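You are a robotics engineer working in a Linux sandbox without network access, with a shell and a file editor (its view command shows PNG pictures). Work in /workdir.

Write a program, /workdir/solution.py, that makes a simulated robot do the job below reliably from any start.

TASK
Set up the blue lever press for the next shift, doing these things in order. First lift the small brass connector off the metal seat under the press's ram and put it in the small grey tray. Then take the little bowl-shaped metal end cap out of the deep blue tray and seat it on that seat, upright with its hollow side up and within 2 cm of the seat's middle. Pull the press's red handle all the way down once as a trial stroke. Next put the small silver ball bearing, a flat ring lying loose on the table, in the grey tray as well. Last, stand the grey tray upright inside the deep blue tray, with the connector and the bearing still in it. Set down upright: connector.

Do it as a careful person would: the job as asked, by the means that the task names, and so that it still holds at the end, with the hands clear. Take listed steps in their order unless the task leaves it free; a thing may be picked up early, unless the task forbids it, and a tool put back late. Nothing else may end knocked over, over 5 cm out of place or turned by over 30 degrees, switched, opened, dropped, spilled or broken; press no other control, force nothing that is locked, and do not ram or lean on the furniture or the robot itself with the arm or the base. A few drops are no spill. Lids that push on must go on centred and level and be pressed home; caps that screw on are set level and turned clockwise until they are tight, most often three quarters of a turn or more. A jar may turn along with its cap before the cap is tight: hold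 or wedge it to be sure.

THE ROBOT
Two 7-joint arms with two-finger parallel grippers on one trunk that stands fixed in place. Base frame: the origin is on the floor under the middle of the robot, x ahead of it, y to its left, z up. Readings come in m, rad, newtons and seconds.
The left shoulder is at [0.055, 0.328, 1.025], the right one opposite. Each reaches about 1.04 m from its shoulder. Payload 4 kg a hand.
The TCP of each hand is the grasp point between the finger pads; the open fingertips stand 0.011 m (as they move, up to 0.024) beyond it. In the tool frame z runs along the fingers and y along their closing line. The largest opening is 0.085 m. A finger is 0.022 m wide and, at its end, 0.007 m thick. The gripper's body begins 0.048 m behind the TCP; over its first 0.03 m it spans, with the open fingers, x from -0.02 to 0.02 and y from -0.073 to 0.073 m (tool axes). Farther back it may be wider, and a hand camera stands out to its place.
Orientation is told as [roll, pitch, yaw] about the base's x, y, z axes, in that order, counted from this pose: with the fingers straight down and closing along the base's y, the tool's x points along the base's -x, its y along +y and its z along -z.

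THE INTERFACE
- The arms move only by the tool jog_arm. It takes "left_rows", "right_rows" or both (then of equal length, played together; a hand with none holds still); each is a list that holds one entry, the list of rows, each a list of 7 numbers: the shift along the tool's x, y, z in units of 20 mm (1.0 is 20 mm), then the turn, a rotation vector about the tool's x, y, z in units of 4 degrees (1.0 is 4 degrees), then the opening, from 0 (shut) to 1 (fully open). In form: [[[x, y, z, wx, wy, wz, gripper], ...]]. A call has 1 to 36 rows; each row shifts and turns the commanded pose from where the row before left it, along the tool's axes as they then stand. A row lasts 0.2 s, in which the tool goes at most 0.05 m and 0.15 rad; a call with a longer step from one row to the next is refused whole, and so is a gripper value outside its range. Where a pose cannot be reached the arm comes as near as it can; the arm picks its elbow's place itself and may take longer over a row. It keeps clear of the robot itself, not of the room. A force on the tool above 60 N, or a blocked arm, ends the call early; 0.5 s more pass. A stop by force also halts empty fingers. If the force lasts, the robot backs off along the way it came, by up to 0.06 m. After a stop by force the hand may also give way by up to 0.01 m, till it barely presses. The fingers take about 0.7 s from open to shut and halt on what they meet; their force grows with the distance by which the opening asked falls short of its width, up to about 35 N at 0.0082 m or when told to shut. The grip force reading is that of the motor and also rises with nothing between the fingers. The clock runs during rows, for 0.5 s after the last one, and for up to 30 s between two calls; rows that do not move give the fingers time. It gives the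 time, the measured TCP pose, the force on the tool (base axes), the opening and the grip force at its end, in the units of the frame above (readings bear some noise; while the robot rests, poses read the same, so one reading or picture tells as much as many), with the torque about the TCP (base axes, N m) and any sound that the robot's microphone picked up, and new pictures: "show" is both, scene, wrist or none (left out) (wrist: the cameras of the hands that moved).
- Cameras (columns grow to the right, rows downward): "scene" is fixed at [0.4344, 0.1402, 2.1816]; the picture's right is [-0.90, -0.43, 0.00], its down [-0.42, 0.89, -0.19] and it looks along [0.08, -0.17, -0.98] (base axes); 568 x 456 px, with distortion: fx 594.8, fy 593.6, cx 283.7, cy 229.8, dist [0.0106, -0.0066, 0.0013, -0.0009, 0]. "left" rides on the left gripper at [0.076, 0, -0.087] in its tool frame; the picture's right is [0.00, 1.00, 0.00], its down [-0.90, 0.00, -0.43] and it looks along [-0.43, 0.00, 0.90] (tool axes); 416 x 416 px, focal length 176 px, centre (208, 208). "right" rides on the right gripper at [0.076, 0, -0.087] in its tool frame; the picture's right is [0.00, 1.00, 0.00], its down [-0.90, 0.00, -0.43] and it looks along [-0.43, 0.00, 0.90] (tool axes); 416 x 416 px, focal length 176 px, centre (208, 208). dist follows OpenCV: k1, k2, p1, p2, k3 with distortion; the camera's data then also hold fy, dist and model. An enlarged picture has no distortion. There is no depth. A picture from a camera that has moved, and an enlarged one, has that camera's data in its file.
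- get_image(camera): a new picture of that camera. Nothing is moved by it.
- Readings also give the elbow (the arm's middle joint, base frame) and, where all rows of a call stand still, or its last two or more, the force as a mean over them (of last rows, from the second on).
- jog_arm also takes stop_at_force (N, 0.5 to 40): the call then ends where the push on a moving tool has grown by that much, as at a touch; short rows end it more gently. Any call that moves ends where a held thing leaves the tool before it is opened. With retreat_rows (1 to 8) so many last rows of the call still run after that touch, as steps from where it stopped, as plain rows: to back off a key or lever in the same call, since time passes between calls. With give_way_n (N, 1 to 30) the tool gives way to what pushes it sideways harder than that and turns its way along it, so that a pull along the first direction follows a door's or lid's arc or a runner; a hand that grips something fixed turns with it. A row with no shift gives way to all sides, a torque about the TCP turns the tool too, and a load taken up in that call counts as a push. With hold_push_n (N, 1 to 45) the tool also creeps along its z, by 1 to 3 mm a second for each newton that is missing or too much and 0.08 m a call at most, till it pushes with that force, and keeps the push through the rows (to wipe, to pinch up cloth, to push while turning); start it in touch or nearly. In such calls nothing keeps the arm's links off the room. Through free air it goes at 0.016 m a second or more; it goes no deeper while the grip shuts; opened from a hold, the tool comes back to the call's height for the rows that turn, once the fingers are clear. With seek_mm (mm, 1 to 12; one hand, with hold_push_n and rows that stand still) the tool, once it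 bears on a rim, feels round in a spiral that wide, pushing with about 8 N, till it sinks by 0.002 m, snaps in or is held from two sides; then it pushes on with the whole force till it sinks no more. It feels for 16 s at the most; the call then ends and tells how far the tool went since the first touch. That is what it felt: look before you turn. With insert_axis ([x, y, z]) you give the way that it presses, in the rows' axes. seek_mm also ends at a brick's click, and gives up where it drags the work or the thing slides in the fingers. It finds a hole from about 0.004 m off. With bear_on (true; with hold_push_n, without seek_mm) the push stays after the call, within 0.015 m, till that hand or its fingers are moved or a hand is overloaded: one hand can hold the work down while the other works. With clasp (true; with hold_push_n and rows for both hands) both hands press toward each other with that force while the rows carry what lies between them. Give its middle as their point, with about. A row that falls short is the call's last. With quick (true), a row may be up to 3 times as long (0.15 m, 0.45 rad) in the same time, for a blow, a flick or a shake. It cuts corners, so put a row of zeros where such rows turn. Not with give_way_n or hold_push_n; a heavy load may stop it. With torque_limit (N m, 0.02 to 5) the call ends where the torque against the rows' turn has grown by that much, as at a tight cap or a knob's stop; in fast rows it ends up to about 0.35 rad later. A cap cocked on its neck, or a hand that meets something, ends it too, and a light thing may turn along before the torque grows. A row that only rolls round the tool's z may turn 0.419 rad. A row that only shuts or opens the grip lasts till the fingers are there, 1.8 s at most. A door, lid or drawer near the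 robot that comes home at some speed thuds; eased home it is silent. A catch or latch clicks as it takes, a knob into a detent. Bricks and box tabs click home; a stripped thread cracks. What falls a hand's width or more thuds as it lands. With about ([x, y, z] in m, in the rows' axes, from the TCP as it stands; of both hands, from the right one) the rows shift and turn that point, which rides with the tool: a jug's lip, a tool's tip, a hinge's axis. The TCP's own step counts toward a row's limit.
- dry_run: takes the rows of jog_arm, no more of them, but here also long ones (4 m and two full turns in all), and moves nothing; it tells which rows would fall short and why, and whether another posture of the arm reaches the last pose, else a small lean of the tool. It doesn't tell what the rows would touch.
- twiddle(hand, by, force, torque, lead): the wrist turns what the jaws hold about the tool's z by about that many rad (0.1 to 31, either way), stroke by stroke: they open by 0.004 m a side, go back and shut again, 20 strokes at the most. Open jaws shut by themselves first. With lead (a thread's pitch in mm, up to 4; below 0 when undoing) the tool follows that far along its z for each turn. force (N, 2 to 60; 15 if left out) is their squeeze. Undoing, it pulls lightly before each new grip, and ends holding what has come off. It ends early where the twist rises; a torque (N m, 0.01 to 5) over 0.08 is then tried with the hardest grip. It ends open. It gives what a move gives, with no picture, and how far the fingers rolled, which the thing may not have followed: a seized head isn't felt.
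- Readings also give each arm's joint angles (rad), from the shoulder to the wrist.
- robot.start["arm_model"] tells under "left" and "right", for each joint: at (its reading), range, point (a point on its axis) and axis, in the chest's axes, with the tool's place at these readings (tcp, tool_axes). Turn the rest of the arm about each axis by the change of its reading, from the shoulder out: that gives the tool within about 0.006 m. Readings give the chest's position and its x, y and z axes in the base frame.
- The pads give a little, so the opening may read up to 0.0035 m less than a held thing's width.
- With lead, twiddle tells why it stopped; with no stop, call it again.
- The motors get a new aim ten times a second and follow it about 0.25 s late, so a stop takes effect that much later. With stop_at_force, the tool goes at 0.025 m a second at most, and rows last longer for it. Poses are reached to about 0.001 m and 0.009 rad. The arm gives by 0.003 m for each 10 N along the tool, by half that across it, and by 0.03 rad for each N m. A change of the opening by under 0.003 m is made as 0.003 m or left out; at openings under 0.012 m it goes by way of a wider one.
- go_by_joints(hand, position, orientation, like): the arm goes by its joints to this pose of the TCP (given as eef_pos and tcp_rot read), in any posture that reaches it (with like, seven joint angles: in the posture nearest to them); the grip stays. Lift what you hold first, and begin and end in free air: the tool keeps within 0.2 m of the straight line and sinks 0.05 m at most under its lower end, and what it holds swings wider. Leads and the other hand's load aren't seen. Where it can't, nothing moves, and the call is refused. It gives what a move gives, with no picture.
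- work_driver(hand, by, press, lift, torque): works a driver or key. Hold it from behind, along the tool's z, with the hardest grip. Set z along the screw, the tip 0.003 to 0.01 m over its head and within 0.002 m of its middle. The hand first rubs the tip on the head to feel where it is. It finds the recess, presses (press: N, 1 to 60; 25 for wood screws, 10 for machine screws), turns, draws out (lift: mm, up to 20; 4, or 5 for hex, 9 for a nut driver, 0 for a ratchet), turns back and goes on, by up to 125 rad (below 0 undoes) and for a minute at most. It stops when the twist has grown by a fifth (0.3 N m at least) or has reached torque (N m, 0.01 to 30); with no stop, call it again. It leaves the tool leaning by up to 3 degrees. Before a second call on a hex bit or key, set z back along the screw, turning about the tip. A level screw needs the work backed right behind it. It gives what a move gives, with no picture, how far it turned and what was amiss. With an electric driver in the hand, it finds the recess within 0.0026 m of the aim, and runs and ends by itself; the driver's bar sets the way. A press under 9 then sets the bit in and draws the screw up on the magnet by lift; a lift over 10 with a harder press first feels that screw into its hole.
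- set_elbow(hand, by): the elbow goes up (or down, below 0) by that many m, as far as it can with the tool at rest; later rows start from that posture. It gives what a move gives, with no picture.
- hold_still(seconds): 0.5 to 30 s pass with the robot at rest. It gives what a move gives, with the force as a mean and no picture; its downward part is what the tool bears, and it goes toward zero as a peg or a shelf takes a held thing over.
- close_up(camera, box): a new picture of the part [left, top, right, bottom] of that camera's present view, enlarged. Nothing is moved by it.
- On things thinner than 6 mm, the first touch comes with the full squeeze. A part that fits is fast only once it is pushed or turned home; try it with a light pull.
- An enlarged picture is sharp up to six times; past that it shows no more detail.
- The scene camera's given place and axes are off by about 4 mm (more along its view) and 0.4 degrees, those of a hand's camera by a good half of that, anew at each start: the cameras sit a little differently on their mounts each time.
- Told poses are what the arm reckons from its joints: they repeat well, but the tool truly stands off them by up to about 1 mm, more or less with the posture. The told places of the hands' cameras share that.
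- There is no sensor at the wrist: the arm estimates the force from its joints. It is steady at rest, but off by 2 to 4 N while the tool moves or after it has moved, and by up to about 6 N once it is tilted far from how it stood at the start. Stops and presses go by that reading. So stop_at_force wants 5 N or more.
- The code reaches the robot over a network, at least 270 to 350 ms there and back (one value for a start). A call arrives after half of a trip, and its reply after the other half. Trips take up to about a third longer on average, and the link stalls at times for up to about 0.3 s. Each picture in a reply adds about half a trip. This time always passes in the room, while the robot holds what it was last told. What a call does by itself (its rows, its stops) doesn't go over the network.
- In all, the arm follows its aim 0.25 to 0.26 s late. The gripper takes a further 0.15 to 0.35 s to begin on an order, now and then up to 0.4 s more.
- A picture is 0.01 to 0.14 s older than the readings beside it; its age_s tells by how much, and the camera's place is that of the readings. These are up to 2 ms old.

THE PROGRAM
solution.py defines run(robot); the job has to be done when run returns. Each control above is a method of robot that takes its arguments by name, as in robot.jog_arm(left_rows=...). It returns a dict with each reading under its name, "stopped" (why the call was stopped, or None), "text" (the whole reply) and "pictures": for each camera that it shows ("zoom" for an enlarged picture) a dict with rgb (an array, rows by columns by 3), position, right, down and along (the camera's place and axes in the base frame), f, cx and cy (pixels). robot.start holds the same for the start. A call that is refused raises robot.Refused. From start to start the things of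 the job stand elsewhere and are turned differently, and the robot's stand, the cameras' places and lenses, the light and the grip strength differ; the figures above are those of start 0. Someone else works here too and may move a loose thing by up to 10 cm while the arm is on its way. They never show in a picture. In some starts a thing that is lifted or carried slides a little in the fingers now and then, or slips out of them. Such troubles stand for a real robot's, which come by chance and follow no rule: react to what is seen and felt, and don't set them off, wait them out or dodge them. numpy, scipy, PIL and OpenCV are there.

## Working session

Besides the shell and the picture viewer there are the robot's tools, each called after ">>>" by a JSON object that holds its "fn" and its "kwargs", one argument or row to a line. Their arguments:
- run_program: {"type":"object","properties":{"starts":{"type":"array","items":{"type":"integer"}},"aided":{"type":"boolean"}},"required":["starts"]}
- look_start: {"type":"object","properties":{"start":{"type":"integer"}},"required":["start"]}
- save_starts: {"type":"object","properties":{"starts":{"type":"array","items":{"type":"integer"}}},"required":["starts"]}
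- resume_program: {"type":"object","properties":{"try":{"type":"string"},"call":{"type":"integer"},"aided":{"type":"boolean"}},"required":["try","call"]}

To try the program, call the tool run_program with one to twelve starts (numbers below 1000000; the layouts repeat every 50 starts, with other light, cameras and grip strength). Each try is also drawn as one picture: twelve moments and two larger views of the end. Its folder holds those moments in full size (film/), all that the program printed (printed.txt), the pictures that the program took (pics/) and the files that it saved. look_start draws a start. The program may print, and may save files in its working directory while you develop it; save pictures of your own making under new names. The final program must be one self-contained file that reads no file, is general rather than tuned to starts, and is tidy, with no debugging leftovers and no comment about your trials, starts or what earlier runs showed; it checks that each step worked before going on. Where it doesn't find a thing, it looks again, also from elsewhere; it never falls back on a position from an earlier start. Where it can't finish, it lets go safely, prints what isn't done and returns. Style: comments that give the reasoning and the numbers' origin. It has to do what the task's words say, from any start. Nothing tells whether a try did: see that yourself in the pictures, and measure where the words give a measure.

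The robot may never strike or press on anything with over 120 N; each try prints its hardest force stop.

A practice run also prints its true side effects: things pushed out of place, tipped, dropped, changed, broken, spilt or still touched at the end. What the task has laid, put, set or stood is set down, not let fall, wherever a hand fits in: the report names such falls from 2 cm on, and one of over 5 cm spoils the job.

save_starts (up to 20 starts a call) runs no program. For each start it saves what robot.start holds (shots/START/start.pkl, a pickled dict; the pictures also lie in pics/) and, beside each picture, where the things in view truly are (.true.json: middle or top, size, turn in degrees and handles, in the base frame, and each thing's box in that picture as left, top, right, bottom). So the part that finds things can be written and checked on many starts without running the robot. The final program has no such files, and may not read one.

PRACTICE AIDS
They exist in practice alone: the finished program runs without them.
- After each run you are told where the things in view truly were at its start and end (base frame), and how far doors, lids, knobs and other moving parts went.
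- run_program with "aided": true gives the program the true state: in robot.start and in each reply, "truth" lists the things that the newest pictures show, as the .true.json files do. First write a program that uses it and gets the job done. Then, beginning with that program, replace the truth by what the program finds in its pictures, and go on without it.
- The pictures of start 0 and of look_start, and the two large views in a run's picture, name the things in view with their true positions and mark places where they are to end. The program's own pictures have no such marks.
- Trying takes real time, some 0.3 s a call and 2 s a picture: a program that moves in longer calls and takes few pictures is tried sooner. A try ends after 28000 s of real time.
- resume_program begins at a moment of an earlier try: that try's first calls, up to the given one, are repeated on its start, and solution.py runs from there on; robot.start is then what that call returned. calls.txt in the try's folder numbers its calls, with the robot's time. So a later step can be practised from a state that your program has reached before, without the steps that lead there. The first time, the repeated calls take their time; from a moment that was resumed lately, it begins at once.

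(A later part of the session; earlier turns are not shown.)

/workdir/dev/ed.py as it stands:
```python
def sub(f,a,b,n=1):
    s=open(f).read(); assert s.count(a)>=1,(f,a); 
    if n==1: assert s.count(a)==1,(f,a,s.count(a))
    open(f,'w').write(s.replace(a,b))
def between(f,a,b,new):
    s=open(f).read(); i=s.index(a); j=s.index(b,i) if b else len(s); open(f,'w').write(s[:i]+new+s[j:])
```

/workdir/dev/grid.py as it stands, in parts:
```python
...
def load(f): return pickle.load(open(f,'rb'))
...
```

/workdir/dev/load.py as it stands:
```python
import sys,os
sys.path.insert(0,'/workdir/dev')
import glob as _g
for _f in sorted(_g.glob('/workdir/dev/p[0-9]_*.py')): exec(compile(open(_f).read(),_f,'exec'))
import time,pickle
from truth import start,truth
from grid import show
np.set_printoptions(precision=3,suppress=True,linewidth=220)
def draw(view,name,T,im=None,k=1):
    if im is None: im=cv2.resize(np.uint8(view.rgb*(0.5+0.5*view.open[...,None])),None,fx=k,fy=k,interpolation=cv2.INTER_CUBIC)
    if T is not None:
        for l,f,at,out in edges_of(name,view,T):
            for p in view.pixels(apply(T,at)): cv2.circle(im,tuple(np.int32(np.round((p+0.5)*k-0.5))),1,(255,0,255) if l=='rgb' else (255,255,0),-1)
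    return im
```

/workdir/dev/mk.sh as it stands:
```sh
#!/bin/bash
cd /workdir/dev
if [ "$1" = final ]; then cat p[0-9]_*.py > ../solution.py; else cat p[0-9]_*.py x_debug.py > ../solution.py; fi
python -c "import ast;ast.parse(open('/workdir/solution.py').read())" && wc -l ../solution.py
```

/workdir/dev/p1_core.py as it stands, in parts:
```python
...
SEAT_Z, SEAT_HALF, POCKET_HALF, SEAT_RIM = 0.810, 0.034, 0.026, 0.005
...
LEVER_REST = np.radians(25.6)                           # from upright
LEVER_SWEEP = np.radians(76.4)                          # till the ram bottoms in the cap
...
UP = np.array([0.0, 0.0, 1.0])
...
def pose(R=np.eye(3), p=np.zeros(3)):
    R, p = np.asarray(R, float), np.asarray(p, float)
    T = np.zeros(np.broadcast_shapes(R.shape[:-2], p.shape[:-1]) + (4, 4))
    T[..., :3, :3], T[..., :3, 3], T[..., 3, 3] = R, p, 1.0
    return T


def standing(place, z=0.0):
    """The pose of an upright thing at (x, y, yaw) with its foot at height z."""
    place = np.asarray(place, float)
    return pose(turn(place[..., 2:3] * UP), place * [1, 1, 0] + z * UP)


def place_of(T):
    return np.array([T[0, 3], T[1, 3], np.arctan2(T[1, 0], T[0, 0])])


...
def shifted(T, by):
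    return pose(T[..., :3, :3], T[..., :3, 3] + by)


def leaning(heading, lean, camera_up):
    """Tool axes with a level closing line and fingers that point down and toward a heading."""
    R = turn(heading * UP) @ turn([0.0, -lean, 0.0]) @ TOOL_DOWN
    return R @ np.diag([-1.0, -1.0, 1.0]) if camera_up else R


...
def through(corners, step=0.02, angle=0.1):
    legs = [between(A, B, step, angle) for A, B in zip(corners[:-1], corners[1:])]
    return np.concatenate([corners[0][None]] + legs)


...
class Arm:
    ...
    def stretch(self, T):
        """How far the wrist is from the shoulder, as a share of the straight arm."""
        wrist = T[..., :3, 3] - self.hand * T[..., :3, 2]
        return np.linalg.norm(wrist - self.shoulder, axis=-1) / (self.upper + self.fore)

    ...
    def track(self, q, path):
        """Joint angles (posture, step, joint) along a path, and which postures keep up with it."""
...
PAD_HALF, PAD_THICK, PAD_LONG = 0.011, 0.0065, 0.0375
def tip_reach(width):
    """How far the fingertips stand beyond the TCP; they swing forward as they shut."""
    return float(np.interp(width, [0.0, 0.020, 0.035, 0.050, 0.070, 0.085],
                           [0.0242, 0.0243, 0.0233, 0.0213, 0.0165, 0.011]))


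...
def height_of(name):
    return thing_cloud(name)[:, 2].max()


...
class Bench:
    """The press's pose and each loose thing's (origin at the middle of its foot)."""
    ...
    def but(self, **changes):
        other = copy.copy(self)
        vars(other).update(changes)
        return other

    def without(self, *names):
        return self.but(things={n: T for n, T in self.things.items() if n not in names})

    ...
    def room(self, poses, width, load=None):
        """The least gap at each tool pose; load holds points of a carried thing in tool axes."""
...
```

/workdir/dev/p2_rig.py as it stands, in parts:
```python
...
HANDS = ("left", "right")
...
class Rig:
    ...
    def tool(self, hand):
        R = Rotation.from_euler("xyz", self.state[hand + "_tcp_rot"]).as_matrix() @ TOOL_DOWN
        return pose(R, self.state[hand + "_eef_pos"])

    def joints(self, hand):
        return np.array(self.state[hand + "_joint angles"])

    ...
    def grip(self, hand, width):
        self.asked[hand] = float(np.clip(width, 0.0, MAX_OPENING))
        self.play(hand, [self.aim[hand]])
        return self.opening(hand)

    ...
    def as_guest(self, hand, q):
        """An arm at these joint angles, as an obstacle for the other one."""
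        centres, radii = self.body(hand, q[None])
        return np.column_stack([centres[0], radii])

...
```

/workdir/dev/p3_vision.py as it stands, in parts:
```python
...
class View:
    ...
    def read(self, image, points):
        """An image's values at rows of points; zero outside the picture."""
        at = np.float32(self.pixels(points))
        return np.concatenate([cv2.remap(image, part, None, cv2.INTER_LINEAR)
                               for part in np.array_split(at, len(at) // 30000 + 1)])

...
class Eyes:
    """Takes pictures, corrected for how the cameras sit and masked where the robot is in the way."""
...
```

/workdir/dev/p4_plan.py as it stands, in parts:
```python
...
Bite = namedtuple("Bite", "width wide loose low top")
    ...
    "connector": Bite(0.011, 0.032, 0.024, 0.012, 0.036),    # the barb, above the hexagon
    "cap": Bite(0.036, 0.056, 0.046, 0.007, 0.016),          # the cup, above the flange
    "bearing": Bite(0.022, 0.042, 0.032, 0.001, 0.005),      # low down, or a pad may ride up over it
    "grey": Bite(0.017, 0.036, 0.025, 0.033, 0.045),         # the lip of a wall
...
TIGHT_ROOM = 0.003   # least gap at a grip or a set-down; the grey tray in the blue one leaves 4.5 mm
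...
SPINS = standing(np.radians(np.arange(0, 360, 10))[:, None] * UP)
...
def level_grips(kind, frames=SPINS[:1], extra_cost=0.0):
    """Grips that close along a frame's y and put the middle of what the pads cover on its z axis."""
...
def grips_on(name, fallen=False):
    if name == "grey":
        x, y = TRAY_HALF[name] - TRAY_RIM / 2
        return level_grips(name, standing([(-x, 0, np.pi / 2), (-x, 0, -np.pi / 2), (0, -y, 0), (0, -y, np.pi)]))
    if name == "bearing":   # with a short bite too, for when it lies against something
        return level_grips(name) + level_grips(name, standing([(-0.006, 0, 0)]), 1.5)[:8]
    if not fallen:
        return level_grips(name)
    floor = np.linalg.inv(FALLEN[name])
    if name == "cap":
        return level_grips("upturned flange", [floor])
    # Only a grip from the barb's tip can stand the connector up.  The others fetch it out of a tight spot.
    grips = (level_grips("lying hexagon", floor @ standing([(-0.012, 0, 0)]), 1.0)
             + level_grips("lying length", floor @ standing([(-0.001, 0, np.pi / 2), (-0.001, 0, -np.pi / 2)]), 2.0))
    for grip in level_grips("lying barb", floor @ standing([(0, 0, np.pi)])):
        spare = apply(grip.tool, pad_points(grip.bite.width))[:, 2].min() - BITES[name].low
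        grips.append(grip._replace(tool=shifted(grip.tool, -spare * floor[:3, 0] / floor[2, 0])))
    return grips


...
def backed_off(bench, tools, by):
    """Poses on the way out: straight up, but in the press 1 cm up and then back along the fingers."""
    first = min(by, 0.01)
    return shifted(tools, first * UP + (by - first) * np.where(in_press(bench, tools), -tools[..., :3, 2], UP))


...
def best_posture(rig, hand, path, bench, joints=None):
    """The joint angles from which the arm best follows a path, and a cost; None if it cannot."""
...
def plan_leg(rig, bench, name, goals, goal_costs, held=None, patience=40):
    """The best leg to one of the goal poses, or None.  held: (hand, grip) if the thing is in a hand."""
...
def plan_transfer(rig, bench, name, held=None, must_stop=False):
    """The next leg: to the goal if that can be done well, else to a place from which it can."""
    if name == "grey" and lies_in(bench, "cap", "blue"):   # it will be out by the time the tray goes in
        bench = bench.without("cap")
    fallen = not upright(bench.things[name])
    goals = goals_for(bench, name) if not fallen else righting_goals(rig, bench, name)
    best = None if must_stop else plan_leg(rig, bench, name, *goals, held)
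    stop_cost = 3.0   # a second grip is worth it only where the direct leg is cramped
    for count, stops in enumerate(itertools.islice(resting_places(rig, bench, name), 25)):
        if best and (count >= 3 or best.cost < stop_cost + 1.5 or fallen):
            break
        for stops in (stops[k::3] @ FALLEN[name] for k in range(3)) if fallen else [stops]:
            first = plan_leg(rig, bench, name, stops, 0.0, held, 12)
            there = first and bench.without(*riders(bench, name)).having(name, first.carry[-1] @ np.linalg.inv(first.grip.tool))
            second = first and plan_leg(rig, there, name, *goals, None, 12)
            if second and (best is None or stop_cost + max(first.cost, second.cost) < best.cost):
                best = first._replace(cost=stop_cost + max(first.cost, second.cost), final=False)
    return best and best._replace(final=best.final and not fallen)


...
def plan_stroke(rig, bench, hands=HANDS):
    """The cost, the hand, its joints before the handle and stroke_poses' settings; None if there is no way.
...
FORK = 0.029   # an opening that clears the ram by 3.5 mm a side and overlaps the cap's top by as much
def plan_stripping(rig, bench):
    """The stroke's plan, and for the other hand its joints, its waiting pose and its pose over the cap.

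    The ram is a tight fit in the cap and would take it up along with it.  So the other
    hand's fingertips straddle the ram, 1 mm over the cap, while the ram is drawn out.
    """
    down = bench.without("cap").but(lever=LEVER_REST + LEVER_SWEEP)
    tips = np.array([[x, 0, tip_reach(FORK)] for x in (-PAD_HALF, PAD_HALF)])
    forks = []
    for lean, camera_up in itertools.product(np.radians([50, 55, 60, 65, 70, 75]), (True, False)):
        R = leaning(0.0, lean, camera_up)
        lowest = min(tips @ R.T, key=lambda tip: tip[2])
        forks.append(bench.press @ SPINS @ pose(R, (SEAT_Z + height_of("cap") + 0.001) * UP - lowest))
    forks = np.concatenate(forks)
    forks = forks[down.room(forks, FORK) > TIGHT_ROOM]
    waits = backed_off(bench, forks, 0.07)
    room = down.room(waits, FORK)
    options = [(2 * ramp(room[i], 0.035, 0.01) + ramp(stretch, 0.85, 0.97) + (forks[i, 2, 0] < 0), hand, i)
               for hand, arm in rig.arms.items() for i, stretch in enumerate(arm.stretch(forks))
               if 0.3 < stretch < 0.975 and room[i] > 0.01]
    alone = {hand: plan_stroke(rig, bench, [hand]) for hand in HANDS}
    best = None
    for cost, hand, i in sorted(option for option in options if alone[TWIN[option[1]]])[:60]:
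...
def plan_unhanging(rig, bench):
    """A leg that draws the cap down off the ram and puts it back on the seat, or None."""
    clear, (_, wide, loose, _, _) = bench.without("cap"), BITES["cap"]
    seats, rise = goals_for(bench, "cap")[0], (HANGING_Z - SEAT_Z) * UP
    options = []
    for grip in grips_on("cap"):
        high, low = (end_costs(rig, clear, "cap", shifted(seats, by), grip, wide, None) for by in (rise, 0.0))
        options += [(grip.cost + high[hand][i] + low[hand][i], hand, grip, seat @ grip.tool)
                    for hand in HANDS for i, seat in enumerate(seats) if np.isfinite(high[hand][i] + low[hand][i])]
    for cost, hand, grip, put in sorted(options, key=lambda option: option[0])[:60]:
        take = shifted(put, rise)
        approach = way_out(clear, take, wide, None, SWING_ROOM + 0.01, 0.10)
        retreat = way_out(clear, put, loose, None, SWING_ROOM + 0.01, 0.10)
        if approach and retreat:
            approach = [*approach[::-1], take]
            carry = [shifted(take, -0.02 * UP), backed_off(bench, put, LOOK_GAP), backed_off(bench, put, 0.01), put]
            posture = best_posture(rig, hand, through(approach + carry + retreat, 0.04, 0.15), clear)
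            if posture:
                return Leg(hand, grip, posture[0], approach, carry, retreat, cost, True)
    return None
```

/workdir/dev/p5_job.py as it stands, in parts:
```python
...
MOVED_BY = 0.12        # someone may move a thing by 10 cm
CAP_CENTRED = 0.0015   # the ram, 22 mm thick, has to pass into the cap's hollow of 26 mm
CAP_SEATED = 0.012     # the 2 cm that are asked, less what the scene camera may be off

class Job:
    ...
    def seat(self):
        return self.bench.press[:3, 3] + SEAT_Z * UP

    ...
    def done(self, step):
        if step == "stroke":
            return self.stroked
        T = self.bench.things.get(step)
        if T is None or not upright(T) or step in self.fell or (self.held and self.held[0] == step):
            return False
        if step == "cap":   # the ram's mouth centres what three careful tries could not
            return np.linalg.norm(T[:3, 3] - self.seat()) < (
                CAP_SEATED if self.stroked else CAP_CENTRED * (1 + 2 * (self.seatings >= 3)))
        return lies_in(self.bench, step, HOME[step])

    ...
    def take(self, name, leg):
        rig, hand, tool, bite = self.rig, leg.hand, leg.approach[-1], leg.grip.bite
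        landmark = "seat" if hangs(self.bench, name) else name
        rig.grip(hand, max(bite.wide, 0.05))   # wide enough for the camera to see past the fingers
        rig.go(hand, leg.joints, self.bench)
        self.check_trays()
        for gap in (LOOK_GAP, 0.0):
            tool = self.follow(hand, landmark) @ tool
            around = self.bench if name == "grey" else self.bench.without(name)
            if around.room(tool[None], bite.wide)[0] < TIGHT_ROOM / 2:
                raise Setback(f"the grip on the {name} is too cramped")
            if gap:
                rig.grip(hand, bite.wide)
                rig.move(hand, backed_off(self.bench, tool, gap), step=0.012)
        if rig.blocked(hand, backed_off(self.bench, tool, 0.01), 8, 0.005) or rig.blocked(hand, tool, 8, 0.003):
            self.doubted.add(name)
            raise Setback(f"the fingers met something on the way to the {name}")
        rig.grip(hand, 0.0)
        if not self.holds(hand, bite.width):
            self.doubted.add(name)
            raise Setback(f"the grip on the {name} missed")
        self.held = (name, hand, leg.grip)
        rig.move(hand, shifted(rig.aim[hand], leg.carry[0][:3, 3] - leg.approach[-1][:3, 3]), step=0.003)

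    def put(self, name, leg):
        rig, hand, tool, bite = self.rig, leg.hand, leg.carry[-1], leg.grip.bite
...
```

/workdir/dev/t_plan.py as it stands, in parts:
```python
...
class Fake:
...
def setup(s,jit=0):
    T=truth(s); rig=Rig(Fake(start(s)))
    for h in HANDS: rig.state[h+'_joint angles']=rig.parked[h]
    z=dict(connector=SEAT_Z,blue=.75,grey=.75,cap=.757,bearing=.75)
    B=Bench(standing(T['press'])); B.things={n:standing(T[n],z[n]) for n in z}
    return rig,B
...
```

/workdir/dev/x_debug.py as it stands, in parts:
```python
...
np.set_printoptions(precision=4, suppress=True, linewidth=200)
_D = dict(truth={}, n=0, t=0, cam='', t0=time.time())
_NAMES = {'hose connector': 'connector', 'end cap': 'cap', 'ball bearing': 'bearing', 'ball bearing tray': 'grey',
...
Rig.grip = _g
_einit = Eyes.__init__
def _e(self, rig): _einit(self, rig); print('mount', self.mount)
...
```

```bash
cd /workdir/dev; rm -f hook.py; sed -n 1,30p t_plan.py; cat > t_strip.py <<'E'
from t_plan import *
for s in map(int,sys.argv[1:]):
    rig,bench=setup(s); bench=bench.without('connector'); bench.things['cap']=shifted(bench.press,SEAT_Z*UP)
    t0=time.time(); p=plan_stripping(rig,bench)
    alone={h:plan_stroke(rig,bench,[h]) for h in HANDS}
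    print(s,place_of(bench.press),'strip',p and (p[0][1],round(p[0][0],1)),'alone',{h:a and round(a[0],1) for h,a in alone.items()},'%.0fs'%(time.time()-t0),flush=True)
E
python t_strip.py $(seq 0 14) > k1.txt & python t_strip.py $(seq 15 29) > k2.txt; wait; cat k1.txt k2.txt
```

```text
from load import *
class Fake:
    def __init__(s,st): s.start=dict(st)
def setup(s,jit=0):
    T=truth(s); rig=Rig(Fake(start(s)))
    for h in HANDS: rig.state[h+'_joint angles']=rig.parked[h]
    z=dict(connector=SEAT_Z,blue=.75,grey=.75,cap=.757,bearing=.75)
    B=Bench(standing(T['press'])); B.things={n:standing(T[n],z[n]) for n in z}
    return rig,B
def desc(rig,B,name,L):
    R=L.grip.tool; lean=np.degrees(np.arccos(-R[2,2])); up=(R[2,0]>1e-3)
    clear=B.without(*riders(B,name)); load=apply(np.linalg.inv(R),thing_cloud(name))
    r1=clear.room(L.approach[-1][None],JAWS[name][1])[0]; r2=clear.room(L.carry[-1][None],JAWS[name][2],load)[0]
    return '%s%s %s%2.0f%s c%.1f r%.0f/%.0f'%(name[:4],'' if L.final else '*',L.hand[0],lean,'u' if up else 'd',L.cost,r1*1e3,r2*1e3)
def simulate(s,rig,B,routes=False):
    o='%2d'%s; t00=time.time()
    for name in ['fetch','connector','cap','handle','bearing','grey']:
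        t0=time.time()
        try:
            if name=='fetch':
                L=plan_transfer(rig,B.without('cap'),'grey',*goals_for(B,'grey'))
                if not L.final: o+=' | '+desc(rig,B,'grey',L); B=B.having('grey',L.carry[-1]@np.linalg.inv(L.grip.tool))
                continue
            if name=='handle':
                _,h,q,st=plan_stroke(rig,B); o+=' | H %s %.0f %.1fs'%(h[0],np.degrees(np.arctan2(st[0][1],st[0][0])),time.time()-t0); continue
            for k in range(3):
                L=plan_transfer(rig,B,name,*goals_for(B,name)); o+=' | '+desc(rig,B,name,L)+' %.0fs'%(time.time()-t0); t0=time.time()
                new=L.carry[-1]@np.linalg.inv(L.grip.tool); D=new@np.linalg.inv(L.approach[-1]@np.linalg.inv(L.grip.tool))
                for n in riders(B,name): B=B.having(n,D@B.things[n])
                if L.final: break
0 [ 0.88 -0.02  0.  ] strip ('right', np.float64(2.3)) alone {'left': np.float64(2.5), 'right': np.float64(2.3)} 1s
1 [ 0.82  -0.283 -0.785] strip ('right', np.float64(1.5)) alone {'left': None, 'right': np.float64(1.5)} 1s
2 [ 0.82  -0.212 -0.785] strip ('right', np.float64(1.5)) alone {'left': None, 'right': np.float64(1.5)} 1s
3 [ 0.82  -0.212 -0.785] strip ('right', np.float64(1.5)) alone {'left': None, 'right': np.float64(1.5)} 1s
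4 [ 0.82  -0.212 -0.785] strip ('right', np.float64(1.7)) alone {'left': None, 'right': np.float64(1.5)} 2s
5 [ 0.82  -0.283 -0.785] strip ('right', np.float64(1.5)) alone {'left': None, 'right': np.float64(1.5)} 2s
6 [ 0.891 -0.212 -0.785] strip ('right', np.float64(1.0)) alone {'left': None, 'right': np.float64(1.0)} 1s
7 [ 0.88 -0.02  0.  ] strip ('right', np.float64(2.4)) alone {'left': np.float64(2.5), 'right': np.float64(2.4)} 1s
8 [ 0.82  -0.212 -0.785] strip ('right', np.float64(1.5)) alone {'left': None, 'right': np.float64(1.5)} 2s
9 [ 0.856 -0.247 -0.785] strip ('right', np.float64(1.7)) alone {'left': None, 'right': np.float64(1.2)} 1s
10 [ 0.82  -0.212 -0.785] strip ('right', np.float64(1.5)) alone {'left': None, 'right': np.float64(1.5)} 1s
11 [ 0.82  -0.212 -0.785] strip ('right', np.float64(1.5)) alone {'left': None, 'right': np.float64(1.5)} 1s
12 [ 0.82  -0.212 -0.785] strip ('right', np.float64(1.5)) alone {'left': None, 'right': np.float64(1.5)} 2s
13 [ 0.82  -0.283 -0.785] strip ('right', np.float64(1.5)) alone {'left': None, 'right': np.float64(1.5)} 1s
14 [ 0.82  -0.212 -0.785] strip ('right', np.float64(1.5)) alone {'left': None, 'right': np.float64(1.5)} 2s
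15 [0.78 0.43 0.  ] strip None alone {'left': np.float64(1.8), 'right': None} 0s
16 [ 0.82  -0.212 -0.785] strip ('right', np.float64(1.5)) alone {'left': None, 'right': np.float64(1.5)} 1s
17 [ 0.82  -0.212 -0.785] strip ('right', np.float64(1.5)) alone {'left': None, 'right': np.float64(1.5)} 1s
18 [0.73 0.43 0.  ] strip ('right', np.float64(2.7)) alone {'left': np.float64(1.4), 'right': np.float64(2.7)} 1s
19 [ 0.82  -0.212 -0.785] strip ('right', np.float64(1.5)) alone {'left': None, 'right': np.float64(1.5)} 2s
20 [ 0.856 -0.247 -0.785] strip ('right', np.float64(1.2)) alone {'left': None, 'right': np.float64(1.2)} 1s
21 [ 0.82  -0.212 -0.785] strip ('right', np.float64(1.5)) alone {'left': None, 'right': np.float64(1.5)} 2s
22 [ 0.82  -0.212 -0.785] strip ('right', np.float64(1.5)) alone {'left': None, 'right': np.float64(1.5)} 2s
23 [ 0.82  -0.212 -0.785] strip ('right', np.float64(1.5)) alone {'left': None, 'right': np.float64(1.5)} 2s
24 [ 0.82  -0.212 -0.785] strip ('right', np.float64(1.5)) alone {'left': None, 'right': np.float64(1.5)} 1s
25 [ 0.82  -0.212 -0.785] strip ('right', np.float64(1.5)) alone {'left': None, 'right': np.float64(1.5)} 2s
26 [ 0.82  -0.283 -0.785] strip ('right', np.float64(1.5)) alone {'left': None, 'right': np.float64(1.5)} 1s
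27 [ 0.82  -0.283 -0.785] strip ('right', np.float64(1.5)) alone {'left': None, 'right': np.float64(1.5)} 3s
28 [ 0.82  -0.283 -0.785] strip ('right', np.float64(1.5)) alone {'left': None, 'right': np.float64(1.5)} 2s
29 [ 0.891 -0.212 -0.785] strip ('right', np.float64(1.0)) alone {'left': None, 'right': np.float64(1.0)} 0s
```

```bash
cd /workdir/dev; cat > t_state.py <<'E'
from t_plan import *
import glob
def state(run,n):
    first=pickle.load(open(f'/workdir/runs/{run}/first.pkl','rb')); st=pickle.load(open(f'/workdir/runs/{run}/state_{n:03d}.pkl','rb'))
    rig=Rig(Fake(first))
    for h in HANDS: rig.state[h+'_joint angles']=rig.parked[h]
    B=Bench(None); vars(B).update(st['_bench']); return rig,B
E
cat > t_strip2.py <<'E'
from t_state import *
rig,bench=state('019_start11',137)
print(plan_stripping(rig,bench) is not None)
down = bench.without("cap").but(lever=LEVER_REST + LEVER_SWEEP)
tips = np.array([[x, 0, tip_reach(FORK)] for x in (-PAD_HALF, PAD_HALF)])
for lean, camera_up in itertools.product(np.radians([45,50, 55, 60, 65, 70, 75]), (True, False)):
    R = leaning(0.0, lean, camera_up)
    lowest = min(tips @ R.T, key=lambda tip: tip[2])
    forks=bench.press @ SPINS @ pose(R, (SEAT_Z + height_of("cap") + 0.001) * UP - lowest)
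    r0=down.room(forks,FORK); waits=backed_off(bench,forks,0.07); r1=down.room(waits,FORK); st=rig.arms['left'].stretch(forks)
    for i in range(36):
        if r0[i]>0.0 and st[i]<0.99:
            path = through([waits[i], backed_off(bench, forks[i], 0.01), forks[i]])
            p=best_posture(rig,'left',path,down); o=''
            if p:
                q = rig.arms['left'].track(p[0][None], path)[0][0]
                both = np.concatenate([rig.as_guest('left', q[0]), rig.as_guest('left', q[-1])])
                o=plan_stroke(rig, bench.but(guest=both), ['right']); o=o and round(o[0],1)
            print(round(np.degrees(lean)),camera_up,i*10,'room %.3f wait %.3f stretch %.3f'%(r0[i],r1[i],st[i]),p and round(p[1],1),o)
E
python t_strip2.py
```

```text
False
50 True 30 room 0.003 wait 0.024 stretch 0.964 1.0 None
50 True 350 room 0.003 wait 0.020 stretch 0.963 1.2 None
55 True 40 room 0.003 wait 0.028 stretch 0.977 0.3 None
55 False 0 room 0.001 wait -0.007 stretch 0.918 None 
55 False 350 room 0.001 wait 0.028 stretch 0.940 1.0 1.5
60 False 0 room 0.003 wait 0.020 stretch 0.897 1.1 1.6
60 False 350 room 0.002 wait 0.024 stretch 0.921 0.6 1.5
```

```bash
cd /workdir/dev; cat t_map.py; python - <<'E'
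from ed import *
sub('p4_plan.py','''    "cap": Bite(0.036, 0.056, 0.046, 0.007, 0.016),          # the cup, above the flange
''','''    "cap": Bite(0.036, 0.056, 0.056, 0.007, 0.016),          # the cup; let go wider than the 48 mm flange
    "cap wall": Bite(0.009, 0.018, 0.018, 0.011, 0.016),     # with one pad's corner in the hollow
''')
sub('p4_plan.py','''    if not fallen:
        return level_grips(name)
''','''    if name == "cap" and not fallen:   # in a corner there is room only for a pinch of its wall
        pinches = level_grips("cap wall", standing([(0, -0.015, 0), (0, 0.015, 0)]), 3.0)
        return level_grips(name) + [grip for grip in pinches if grip.tool[2, 2] > -0.9]
    if not fallen:
        return level_grips(name)
''')
sub('p4_plan.py','''    for grip in grips_on("cap"):
        high''','''    for grip in level_grips("cap"):
        high''')
sub('p4_plan.py','itertools.product(np.radians([50, 55, 60, 65, 70, 75]), (True, False))','itertools.product(np.radians(np.arange(50, 76, 2.5)), (True, False))')
sub('p4_plan.py','forks[down.room(forks, FORK) > TIGHT_ROOM]','forks[down.room(forks, FORK) > 0.002]')
sub('p5_job.py','''CAP_CENTRED = 0.0015   # the ram, 22 mm thick, has to pass into the cap's hollow of 26 mm
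''','''CAP_CENTRED = 0.003    # the seat's pocket leaves it 2 mm a side; further off, it lies on the rim
''')
sub('p5_job.py','''            return np.linalg.norm(T[:3, 3] - self.seat()) < (
                CAP_SEATED if self.stroked else CAP_CENTRED * (1 + 2 * (self.seatings >= 3)))
''','''            off = np.abs((T[:3, 3] - self.seat()) @ self.bench.press[:3, :3]).max()
            return off < (CAP_SEATED if self.stroked else CAP_CENTRED * (1 + (self.seatings >= 3)))
''')
sub('p5_job.py','''        self.held = (name, hand, leg.grip)
''','''        self.held = (name, hand, leg.grip)
        if name == "grey":   # the grip says which of its two like ends is which
            self.bench.things[name] = tool @ np.linalg.inv(leg.grip.tool)
''')
s=open('x_debug.py').read()
s=s.replace("_D = dict(truth", "import builtins\n_F = open('dbg.txt', 'w')\ndef print(*a, **k):\n    builtins.print(*a, file=_F, flush=True)\n    if a and isinstance(a[0], str) and (a[0].startswith(('END', 'Not done', 'The press is', 'Traceback')) or 'looking again' in a[0]): builtins.print(a[0][:60] if 'looking again' in a[0] else a[0])\n_D = dict(truth",1)
s=s.replace("_einit = Eyes.__init__","""_sl = Rig.swing_leg
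def _s(self, hand, q):
    q0 = self.joints(hand)
    try: _sl(self, hand, q)
    finally:
        if np.abs(self.joints(hand) - q).max() > 0.15: print('   #%d SWING' % _D['n'], hand, 'from', q0.round(2), 'ask', q.round(2), 'got', self.joints(hand).round(2))
Rig.swing_leg = _s
_einit = Eyes.__init__""",1)
open('x_debug.py','w').write(s)
E
```

```text
from t_plan import *
for s in map(int,sys.argv[1:]):
    rig,B=setup(s); B=B.without('connector'); out=['start %d'%s]
    stops=np.concatenate(list(itertools.islice(resting_places(rig,B,'cap'),2)))
    for y in np.linspace(-0.053,0.053,7):
        row=''
        for x in np.linspace(-0.088,0.088,11):
            B.things['cap']=pose(B.press[:3,:3],apply(B.things['blue'],[x,y,0.007]))
            L=plan_leg(rig,B,'cap',stops,0.0,None,12)
            row+=' %2.0f'%np.degrees(np.arccos(-L.grip.tool[2,2])) if L else ' ..'
        out.append(row)
    print('\n'.join(out),flush=True)
```

```bash
cd /workdir/dev; sed -i 's/np.linspace(-0.053,0.053,7)/np.linspace(-0.053,0.053,5)/; s/np.linspace(-0.088,0.088,11)/np.linspace(-0.088,0.088,7)/' t_map.py; (timeout 560 python t_map.py 13 2 > k1.txt &  timeout 560 python t_map.py 16 7 > k2.txt; wait); paste k1.txt k2.txt; python t_strip2.py | head -1
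```

```text
start 13	start 16
 .. 45 10 10 10 30 ..	 .. 45 10 10 10 45 ..
 45 30 10 10 10 30 30	 40 30 10 10 10 30 45
 10 .. ..  0  0  0 10	 10  0  0  0  0  0 10
 40 30 10 10 10 30 45	 45 30 10 10 10 30 40
 .. 40 10 10 10 45 ..	 .. 40 10 10 10 40 ..
start 2	start 7
 .. 45 10 10 10 40 ..	 .. 45 30 30 30 30 ..
 40 30 10 10 10 30 40	 45 40 40 40 .. 30 30
 10  0  0  0  0  0 10	 50 50 40 30 20 .. 30
 40 30 10 10 10 30 45	 45 30 30 30 30 30 40
 .. 45 10 10 10 45 ..	 .. 45 30 30 30 40 ..
True
```

```bash
cd /workdir/dev; python - <<'E'
from ed import *
sub('p4_plan.py','first = plan_leg(rig, bench, name, stops, 0.0, held, 12)','first = plan_leg(rig, bench, name, stops, 0.0, held, 12 + 4 * count)')
E
./mk.sh; cat > summ.sh <<'E'
#!/bin/bash
# usage: summ.sh 021  -> compact story of each run
for d in /workdir/runs/$1*; do echo "== $(basename $d)"; grep -E "looking again|Traceback|SWING|^#.*(take|stroke)|^Not done" $d/dbg.txt | sed -E 's/ t[0-9]+ \[[0-9]+s\] / /; s/the (left|right) hand was stopped.*left the tool.*/SLIP/; s/; looking again//; s/take //; s/lean //; s/ cost / c/; s/ final True//; s/ final False/*/; s/left/L/; s/right/R/' | tr '\n' ';' | cut -c1-${2:-900}; echo; done
E
chmod +x summ.sh
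```

```text
1972 ../solution.py
```

>>> {"fn": "run_program", "kwargs": {
  "starts": [13,18,19,20,21,22,23,24,25,26,27,28],
  "aided": true
}}

```text
start 13: the program ran to its end; ended at 439 s after 197 calls; force stops 0; side effects: none; picture: runs/021_start13/film.png
truly, at the start (base frame, m): hose connector middle [0.82, -0.283, 0.828], turned -45.0 degrees; ball bearing tray inside top [0.561, 0.094, 0.757], turned -130.0 degrees; end cap middle [0.531, -0.28, 0.765], turned 65.0 degrees; lever press nest top [0.82, -0.283, 0.81], turned -135.0 degrees; lever press handle middle [0.776, -0.294, 1.313], turned to -0.0 degrees (shut 0.0, open 80.0); ball bearing middle [0.644, -0.145, 0.753], turned 68.0 degrees; ball bearing tray middle [0.561, 0.094, 0.772], turned -130.0 degrees; end cap tray inside top [0.506, -0.268, 0.757], turned 68.0 degrees; end cap tray middle [0.506, -0.268, 0.805], turned 68.0 degrees
truly, at the end (base frame, m): hose connector middle [0.576, 0.081, 0.775], turned -40.0 degrees; ball bearing tray inside top [0.561, 0.094, 0.757], turned -130.0 degrees; end cap middle [0.825, -0.285, 0.821], turned 90.0 degrees; lever press nest top [0.82, -0.283, 0.81], turned -135.0 degrees; lever press handle middle [0.776, -0.294, 1.313], turned to -0.0 degrees (shut 0.0, open 80.0); ball bearing middle [0.644, -0.145, 0.753], turned 68.0 degrees; ball bearing tray middle [0.561, 0.094, 0.772], turned -130.0 degrees; end cap tray inside top [0.506, -0.268, 0.757], turned 68.0 degrees
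truly, parts that move: lever press handle turns from 0 (shut) to 80 (open) degrees: -0 at the start, -0 to -0 on the way, -0 at the end; lever press ram slides from 0 (shut) to 80 (open) mm: -0 at the start, -0 to -0 on the way, -0 at the end
the right hand was stopped: stopped in row 5 (right hand): t
the grip on the cap missed; looking again
the grip on the cap missed; looking again
the grip on the cap missed; looking again
the grip on the cap missed; looking again
Not done, or not confirmed: the cap is on the seat; the trial stroke is made; the bearing is in the grey tray; the grey tray stands in the blue one
END #197 t439 [1157s]

start 18: the program ran to its end; ended at 591 s after 258 calls; force stops 0; side effects: none; picture: runs/021_start18/film.png
truly, at the start (base frame, m): hose connector middle [0.73, 0.43, 0.828], turned 0.0 degrees; ball bearing tray inside top [0.696, 0.747, 0.757], turned -58.0 degrees; end cap middle [0.32, 0.252, 0.765], turned 28.0 degrees; lever press nest top [0.73, 0.43, 0.81], turned -90.0 degrees; lever press handle middle [0.707, 0.39, 1.313], turned to -0.0 degrees (shut 0.0, open 80.0); ball bearing middle [0.543, 0.643, 0.753], turned -42.0 degrees; ball bearing tray middle [0.696, 0.747, 0.772], turned -58.0 degrees; end cap tray inside top [0.307, 0.277, 0.757], turned 31.0 degrees; end cap tray middle [0.307, 0.277, 0.805], turned 31.0 degrees; lever press ram middle [0.73, 0.43, 1.054], slid to -0.0 (shut 0.0, open 0.08)
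truly, at the end (base frame, m): hose connector middle [0.297, 0.249, 0.782], turned -29.0 degrees; ball bearing tray inside top [0.287, 0.267, 0.764], turned -150.0 degrees; end cap middle [0.731, 0.43, 0.818], turned 108.0 degrees; lever press nest top [0.73, 0.43, 0.81], turned -90.0 degrees; lever press handle middle [0.707, 0.39, 1.313], turned to -0.0 degrees (shut 0.0, open 80.0); ball bearing middle [0.275, 0.285, 0.767], turned -101.0 degrees; ball bearing tray middle [0.287, 0.267, 0.779], turned -150.0 degrees; end cap tray inside top [0.307, 0.277, 0.757], turned 31.0 degrees; plain trigger housing middle [0.271, -0.79, 0.765], turned 12.0 degrees
truly, parts that move: lever press handle turns from 0 (shut) to 80 (open) degrees: -0 at the start, -0 to 76.1 on the way, -0 at the end; lever press ram slides from 0 (shut) to 80 (open) mm: -0 at the start, -0 to 76.1 on the way, 0 at the end
the grip on the grey missed; looking again
the right arm did not swing as planned: None; looking again
The press is set up.
END #258 t588 [1500s]

start 19: the program ran to its end; ended at 574 s after 257 calls; force stops 0; side effects: none; picture: runs/021_start19/film.png
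truly, at the start (base frame, m): hose connector middle [0.82, -0.212, 0.828], turned -45.0 degrees; ball bearing tray inside top [0.764, 0.21, 0.757], turned 178.0 degrees; end cap middle [0.51, -0.049, 0.765], turned 23.0 degrees; lever press nest top [0.82, -0.212, 0.81], turned -135.0 degrees; lever press handle middle [0.776, -0.224, 1.313], turned to -0.0 degrees (shut 0.0, open 80.0); ball bearing middle [0.615, 0.328, 0.753], turned -56.0 degrees; ball bearing tray middle [0.764, 0.21, 0.772], turned 178.0 degrees; end cap tray inside top [0.499, -0.023, 0.757], turned 26.0 degrees
truly, at the end (base frame, m): hose connector middle [0.529, -0.031, 0.782], turned -64.0 degrees; ball bearing tray inside top [0.52, -0.012, 0.764], turned -154.0 degrees; end cap middle [0.821, -0.213, 0.818], turned -7.0 degrees; lever press nest top [0.82, -0.212, 0.81], turned -135.0 degrees; lever press handle middle [0.776, -0.224, 1.313], turned to -0.0 degrees (shut 0.0, open 80.0); ball bearing middle [0.48, -0.03, 0.767], turned -35.0 degrees; ball bearing tray middle [0.52, -0.012, 0.779], turned -154.0 degrees; end cap tray inside top [0.499, -0.023, 0.757], turned 26.0 degrees
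truly, parts that move: lever press handle turns from 0 (shut) to 80 (open) degrees: -0 at the start, -0 to 76.3 on the way, -0 at the end; lever press ram slides from 0 (shut) to 80 (open) mm: -0 at the start, -0 to 76.3 on the way, 0 at the end
the grip on the cap missed; looking again
The press is set up.
END #257 t570 [1374s]

start 20: the program ran to its end; ended at 585 s after 257 calls; force stops 0; side effects: none; picture: runs/021_start20/film.png
truly, at the start (base frame, m): hose connector middle [0.856, -0.247, 0.828], turned -45.0 degrees; ball bearing tray inside top [0.769, 0.115, 0.757], turned -55.0 degrees; end cap middle [0.569, -0.212, 0.765], turned 158.0 degrees; lever press nest top [0.856, -0.247, 0.81], turned -135.0 degrees; lever press handle middle [0.811, -0.259, 1.313], turned to -0.0 degrees (shut 0.0, open 80.0); ball bearing middle [0.467, 0.045, 0.753], turned -29.0 degrees; ball bearing tray middle [0.769, 0.115, 0.772], turned -55.0 degrees; end cap tray inside top [0.558, -0.238, 0.757], turned 160.0 degrees; end cap tray middle [0.558, -0.238, 0.805], turned 160.0 degrees
truly, at the end (base frame, m): hose connector middle [0.544, -0.21, 0.782], turned 30.0 degrees; ball bearing tray inside top [0.536, -0.231, 0.764], turned -19.0 degrees; end cap middle [0.855, -0.247, 0.818], turned 146.0 degrees; lever press nest top [0.856, -0.247, 0.81], turned -135.0 degrees; lever press handle middle [0.811, -0.259, 1.313], turned to -0.0 degrees (shut 0.0, open 80.0); ball bearing middle [0.531, -0.252, 0.767], turned 8.0 degrees; ball bearing tray middle [0.536, -0.231, 0.779], turned -19.0 degrees; end cap tray inside top [0.558, -0.238, 0.757], turned 160.0 degrees
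truly, parts that move: lever press handle turns from 0 (shut) to 80 (open) degrees: -0 at the start, -0 to 76.3 on the way, -0 at the end; lever press ram slides from 0 (shut) to 80 (open) mm: -0 at the start, -0 to 76.3 on the way, 0 at the end
The press is set up.
END #257 t580 [1477s]

start 21: the program ran to its end; ended at 688 s after 286 calls; force stops 0; side effects: none; picture: runs/021_start21/film.png
truly, at the start (base frame, m): hose connector middle [0.82, -0.212, 0.828], turned -45.0 degrees; ball bearing tray inside top [0.71, 0.281, 0.757], turned -129.0 degrees; end cap middle [0.445, 0.028, 0.765], turned -168.0 degrees; lever press nest top [0.82, -0.212, 0.81], turned -135.0 degrees; lever press handle middle [0.776, -0.224, 1.313], turned to -0.0 degrees (shut 0.0, open 80.0); ball bearing middle [0.628, -0.192, 0.753], turned 42.0 degrees; ball bearing tray middle [0.71, 0.281, 0.772], turned -129.0 degrees; end cap tray inside top [0.45, 0.0, 0.757], turned -166.0 degrees
truly, at the end (base frame, m): hose connector middle [0.478, -0.014, 0.782], turned -86.0 degrees; ball bearing tray inside top [0.472, 0.006, 0.764], turned -166.0 degrees; end cap middle [0.82, -0.213, 0.818], turned 25.0 degrees; lever press nest top [0.82, -0.212, 0.81], turned -135.0 degrees; lever press handle middle [0.776, -0.224, 1.313], turned to -0.0 degrees (shut 0.0, open 80.0); ball bearing middle [0.515, 0.018, 0.767], turned 106.0 degrees; ball bearing tray middle [0.472, 0.006, 0.779], turned -166.0 degrees; end cap tray inside top [0.45, 0.0, 0.757], turned -166.0 degrees
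truly, parts that move: lever press handle turns from 0 (shut) to 80 (open) degrees: -0 at the start, -0 to 76.4 on the way, -0 at the end; lever press ram slides from 0 (shut) to 80 (open) mm: -0 at the start, -0 to 76.4 on the way, 0 at the end
the right hand was stopped: stopped in row 10 (right hand): 
the right hand was stopped: stopped in row 13 (right hand): 
The press is set up.
END #286 t683 [1637s]

start 22: the program ran to its end; ended at 517 s after 216 calls; force stops 0; side effects: none; picture: runs/021_start22/film.png
truly, at the start (base frame, m): hose connector middle [0.82, -0.212, 0.828], turned -45.0 degrees; ball bearing tray inside top [0.683, 0.052, 0.757], turned -32.0 degrees; end cap middle [0.473, -0.113, 0.765], turned 46.0 degrees; lever press nest top [0.82, -0.212, 0.81], turned -135.0 degrees; lever press handle middle [0.776, -0.224, 1.313], turned to -0.0 degrees (shut 0.0, open 80.0); ball bearing middle [0.81, -0.003, 0.753], turned -175.0 degrees; ball bearing tray middle [0.683, 0.052, 0.772], turned -32.0 degrees; end cap tray inside top [0.453, -0.093, 0.757], turned 49.0 degrees; end cap tray middle [0.453, -0.093, 0.805], turned 49.0 degrees
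truly, at the end (base frame, m): hose connector middle [0.449, -0.131, 0.782], turned -71.0 degrees; ball bearing tray inside top [0.44, -0.109, 0.764], turned -131.0 degrees; end cap middle [0.821, -0.213, 0.818], turned 52.0 degrees; lever press nest top [0.82, -0.212, 0.81], turned -135.0 degrees; lever press handle middle [0.776, -0.224, 1.313], turned to -0.0 degrees (shut 0.0, open 80.0); ball bearing middle [0.47, -0.075, 0.767], turned 88.0 degrees; ball bearing tray middle [0.44, -0.109, 0.779], turned -131.0 degrees; end cap tray inside top [0.453, -0.093, 0.757], turned 49.0 degrees
truly, parts that move: lever press handle turns from 0 (shut) to 80 (open) degrees: -0 at the start, -0 to 76.2 on the way, -0 at the end; lever press ram slides from 0 (shut) to 80 (open) mm: -0 at the start, -0 to 76.2 on the way, 0 at the end
The press is set up.
END #215 t513 [1263s]

start 23: the program ran to its end; ended at 432 s after 188 calls; force stops 0; side effects: none; picture: runs/021_start23/film.png
truly, at the start (base frame, m): hose connector middle [0.827, -0.2, 0.828], turned 40.0 degrees; ball bearing tray inside top [0.919, 0.084, 0.757], turned -113.0 degrees; end cap middle [0.474, -0.044, 0.765], turned -8.0 degrees; lever press nest top [0.82, -0.212, 0.81], turned -135.0 degrees; lever press handle middle [0.776, -0.224, 1.313], turned to -0.0 degrees (shut 0.0, open 80.0); ball bearing middle [0.75, -0.115, 0.753], turned -131.0 degrees; ball bearing tray middle [0.919, 0.084, 0.772], turned -113.0 degrees; end cap tray inside top [0.478, -0.016, 0.757], turned -5.0 degrees
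truly, at the end (base frame, m): hose connector middle [0.726, 0.221, 0.775], turned 67.0 degrees; ball bearing tray inside top [0.704, 0.225, 0.757], turned -105.0 degrees; end cap middle [0.487, -0.066, 0.765], turned -14.0 degrees; lever press nest top [0.82, -0.212, 0.81], turned -135.0 degrees; lever press handle middle [0.776, -0.224, 1.313], turned to -0.0 degrees (shut 0.0, open 80.0); ball bearing middle [0.75, -0.115, 0.753], turned -131.0 degrees; ball bearing tray middle [0.704, 0.225, 0.772], turned -105.0 degrees; end cap tray inside top [0.478, -0.016, 0.757], turned -5.0 degrees
truly, parts that move: lever press handle turns from 0 (shut) to 80 (open) degrees: -0 at the start, -0 to -0 on the way, -0 at the end; lever press ram slides from 0 (shut) to 80 (open) mm: -0 at the start, -0 to -0 on the way, -0 at the end
the left hand was stopped: stopped in row 5 (left hand): the
the grey has been moved; looking again
the right hand was stopped: stopped in row 4 (right hand): t
the right hand was stopped: stopped in row 4 (right hand): t
the right hand was stopped: stopped in row 4 (right hand): t
the right hand was stopped: stopped in row 4 (right hand): t
Not done, or not confirmed: the cap is on the seat; the trial stroke is made; the bearing is in the grey tray; the grey tray stands in the blue one
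END #188 t432 [1036s]

start 24: the program ran to its end; ended at 480 s after 209 calls; force stops 0; side effects: none; picture: runs/021_start24/film.png
truly, at the start (base frame, m): hose connector middle [0.81, -0.219, 0.828], turned 139.0 degrees; ball bearing tray inside top [0.763, 0.238, 0.757], turned 60.0 degrees; end cap middle [0.517, -0.144, 0.765], turned -117.0 degrees; lever press nest top [0.82, -0.212, 0.81], turned -135.0 degrees; lever press handle middle [0.776, -0.224, 1.313], turned to -0.0 degrees (shut 0.0, open 80.0); ball bearing middle [0.689, 0.036, 0.753], turned -3.0 degrees; ball bearing tray middle [0.763, 0.238, 0.772], turned 60.0 degrees; end cap tray inside top [0.542, -0.158, 0.757], turned -115.0 degrees; end cap tray middle [0.542, -0.158, 0.805], turned -115.0 degrees
truly, at the end (base frame, m): hose connector middle [0.569, -0.145, 0.782], turned 141.0 degrees; ball bearing tray inside top [0.55, -0.136, 0.764], turned 65.0 degrees; end cap middle [0.82, -0.212, 0.818], turned -168.0 degrees; lever press nest top [0.82, -0.212, 0.81], turned -135.0 degrees; lever press handle middle [0.776, -0.224, 1.313], turned to -0.0 degrees (shut 0.0, open 80.0); ball bearing middle [0.531, -0.126, 0.767], turned 17.0 degrees; ball bearing tray middle [0.55, -0.136, 0.779], turned 65.0 degrees; end cap tray inside top [0.542, -0.158, 0.757], turned -115.0 degrees
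truly, parts that move: lever press handle turns from 0 (shut) to 80 (open) degrees: -0 at the start, -0 to 76.4 on the way, -0 at the end; lever press ram slides from 0 (shut) to 80 (open) mm: -0 at the start, -0 to 76.4 on the way, 0 at the end
The press is set up.
END #209 t475 [1121s]

start 25: the program ran to its end; ended at 684 s after 309 calls; force stops 0; side effects: none; picture: runs/021_start25/film.png
truly, at the start (base frame, m): hose connector middle [0.82, -0.212, 0.828], turned -45.0 degrees; ball bearing tray inside top [0.83, 0.225, 0.757], turned -14.0 degrees; end cap middle [0.508, -0.061, 0.765], turned 52.0 degrees; lever press nest top [0.82, -0.212, 0.81], turned -135.0 degrees; lever press handle middle [0.776, -0.224, 1.313], turned to -0.0 degrees (shut 0.0, open 80.0); ball bearing middle [0.586, -0.166, 0.753], turned -59.0 degrees; ball bearing tray middle [0.83, 0.225, 0.772], turned -14.0 degrees; end cap tray inside top [0.486, -0.043, 0.757], turned 54.0 degrees
truly, at the end (base frame, m): hose connector middle [0.49, -0.071, 0.782], turned -81.0 degrees; ball bearing tray inside top [0.472, -0.06, 0.764], turned -126.0 degrees; end cap middle [0.82, -0.212, 0.818], turned 14.0 degrees; lever press nest top [0.82, -0.212, 0.81], turned -135.0 degrees; lever press handle middle [0.776, -0.224, 1.313], turned to -0.0 degrees (shut 0.0, open 80.0); ball bearing middle [0.499, -0.025, 0.767], turned -98.0 degrees; ball bearing tray middle [0.472, -0.06, 0.779], turned -126.0 degrees; end cap tray inside top [0.486, -0.043, 0.757], turned 54.0 degrees
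truly, parts that move: lever press handle turns from 0 (shut) to 80 (open) degrees: -0 at the start, -0 to 76.6 on the way, -0 at the end; lever press ram slides from 0 (shut) to 80 (open) mm: -0 at the start, -0 to 76.6 on the way, 0 at the end
the right hand was stopped: stopped in row 10 (right hand): 
the bearing is not where it was; looking again
The press is set up.
END #309 t674 [1723s]

start 26: the program ran to its end; ended at 505 s after 222 calls; force stops 0; side effects: none; picture: runs/021_start26/film.png
truly, at the start (base frame, m): hose connector middle [0.82, -0.283, 0.828], turned -45.0 degrees; ball bearing tray inside top [0.716, 0.103, 0.757], turned 60.0 degrees; end cap middle [0.366, -0.126, 0.765], turned 25.0 degrees; lever press nest top [0.82, -0.283, 0.81], turned -135.0 degrees; lever press handle middle [0.776, -0.294, 1.313], turned to -0.0 degrees (shut 0.0, open 80.0); ball bearing middle [0.62, -0.039, 0.753], turned -169.0 degrees; ball bearing tray middle [0.716, 0.103, 0.772], turned 60.0 degrees; end cap tray inside top [0.354, -0.1, 0.757], turned 28.0 degrees; end cap tray middle [0.354, -0.1, 0.805], turned 28.0 degrees
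truly, at the end (base frame, m): hose connector middle [0.383, -0.106, 0.782], turned -52.0 degrees; ball bearing tray inside top [0.373, -0.086, 0.764], turned 28.0 degrees; end cap middle [0.821, -0.285, 0.818], turned 23.0 degrees; lever press nest top [0.82, -0.283, 0.81], turned -135.0 degrees; lever press handle middle [0.776, -0.294, 1.313], turned to -0.0 degrees (shut 0.0, open 80.0); ball bearing middle [0.363, -0.068, 0.767], turned 175.0 degrees; ball bearing tray middle [0.373, -0.086, 0.779], turned 28.0 degrees; end cap tray inside top [0.354, -0.1, 0.757], turned 28.0 degrees
truly, parts that move: lever press handle turns from 0 (shut) to 80 (open) degrees: -0 at the start, -0 to 76.3 on the way, -0 at the end; lever press ram slides from 0 (shut) to 80 (open) mm: -0 at the start, -0 to 76.3 on the way, 0 at the end
The press is set up.
END #222 t500 [1168s]

start 27: the program ran to its end; ended at 512 s after 207 calls; force stops 0; side effects: none; picture: runs/021_start27/film.png
truly, at the start (base frame, m): hose connector middle [0.82, -0.283, 0.828], turned -45.0 degrees; ball bearing tray inside top [0.741, 0.18, 0.757], turned -173.0 degrees; end cap middle [0.51, -0.166, 0.765], turned 75.0 degrees; lever press nest top [0.82, -0.283, 0.81], turned -135.0 degrees; lever press handle middle [0.776, -0.294, 1.313], turned to -0.0 degrees (shut 0.0, open 80.0); ball bearing middle [0.783, -0.001, 0.753], turned -126.0 degrees; ball bearing tray middle [0.741, 0.18, 0.772], turned -173.0 degrees; end cap tray inside top [0.482, -0.158, 0.757], turned 78.0 degrees; end cap tray middle [0.482, -0.158, 0.805], turned 78.0 degrees
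truly, at the end (base frame, m): hose connector middle [0.458, -0.164, 0.782], turned 169.0 degrees; ball bearing tray inside top [0.477, -0.181, 0.764], turned 78.0 degrees; end cap middle [0.82, -0.283, 0.818], turned 18.0 degrees; lever press nest top [0.82, -0.283, 0.81], turned -135.0 degrees; lever press handle middle [0.776, -0.294, 1.313], turned to -0.0 degrees (shut 0.0, open 80.0); ball bearing middle [0.467, -0.225, 0.767], turned 146.0 degrees; ball bearing tray middle [0.477, -0.181, 0.779], turned 78.0 degrees; end cap tray inside top [0.482, -0.158, 0.757], turned 78.0 degrees
truly, parts that move: lever press handle turns from 0 (shut) to 80 (open) degrees: -0 at the start, -0 to 76.5 on the way, -0 at the end; lever press ram slides from 0 (shut) to 80 (open) mm: -0 at the start, -0 to 76.5 on the way, 0 at the end
the grip on the cap missed; looking again
the right arm did not swing as planned: None; looking again
The press is set up.
END #206 t507 [1148s]

start 28: the program ran to its end; ended at 698 s after 299 calls; force stops 0; side effects: none; picture: runs/021_start28/film.png
truly, at the start (base frame, m): hose connector middle [0.82, -0.283, 0.828], turned -45.0 degrees; ball bearing tray inside top [0.809, 0.174, 0.757], turned 69.0 degrees; end cap middle [0.364, -0.159, 0.765], turned -81.0 degrees; lever press nest top [0.82, -0.283, 0.81], turned -135.0 degrees; lever press handle middle [0.776, -0.294, 1.313], turned to -0.0 degrees (shut 0.0, open 80.0); ball bearing middle [0.736, -0.037, 0.753], turned -101.0 degrees; ball bearing tray middle [0.809, 0.174, 0.772], turned 69.0 degrees; end cap tray inside top [0.392, -0.155, 0.757], turned -78.0 degrees; end cap tray middle [0.392, -0.155, 0.805], turned -78.0 degrees
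truly, at the end (base frame, m): hose connector middle [0.409, -0.128, 0.782], turned 12.0 degrees; ball bearing tray inside top [0.388, -0.133, 0.764], turned 102.0 degrees; end cap middle [0.82, -0.282, 0.818], turned -69.0 degrees; lever press nest top [0.82, -0.283, 0.81], turned -135.0 degrees; lever press handle middle [0.776, -0.294, 1.313], turned to -0.0 degrees (shut 0.0, open 80.0); ball bearing middle [0.379, -0.089, 0.767], turned -35.0 degrees; ball bearing tray middle [0.388, -0.133, 0.779], turned 102.0 degrees; end cap tray inside top [0.392, -0.155, 0.757], turned -78.0 degrees
truly, parts that move: lever press handle turns from 0 (shut) to 80 (open) degrees: -0 at the start, -0 to 76.3 on the way, -0 at the end; lever press ram slides from 0 (shut) to 80 (open) mm: -0 at the start, -0 to 76.3 on the way, 0 at the end
the right hand was stopped: stopped in row 4 (right hand): t
the right hand was stopped: stopped in row 4 (right hand): t
The press is set up.
END #299 t694 [1777s]
```

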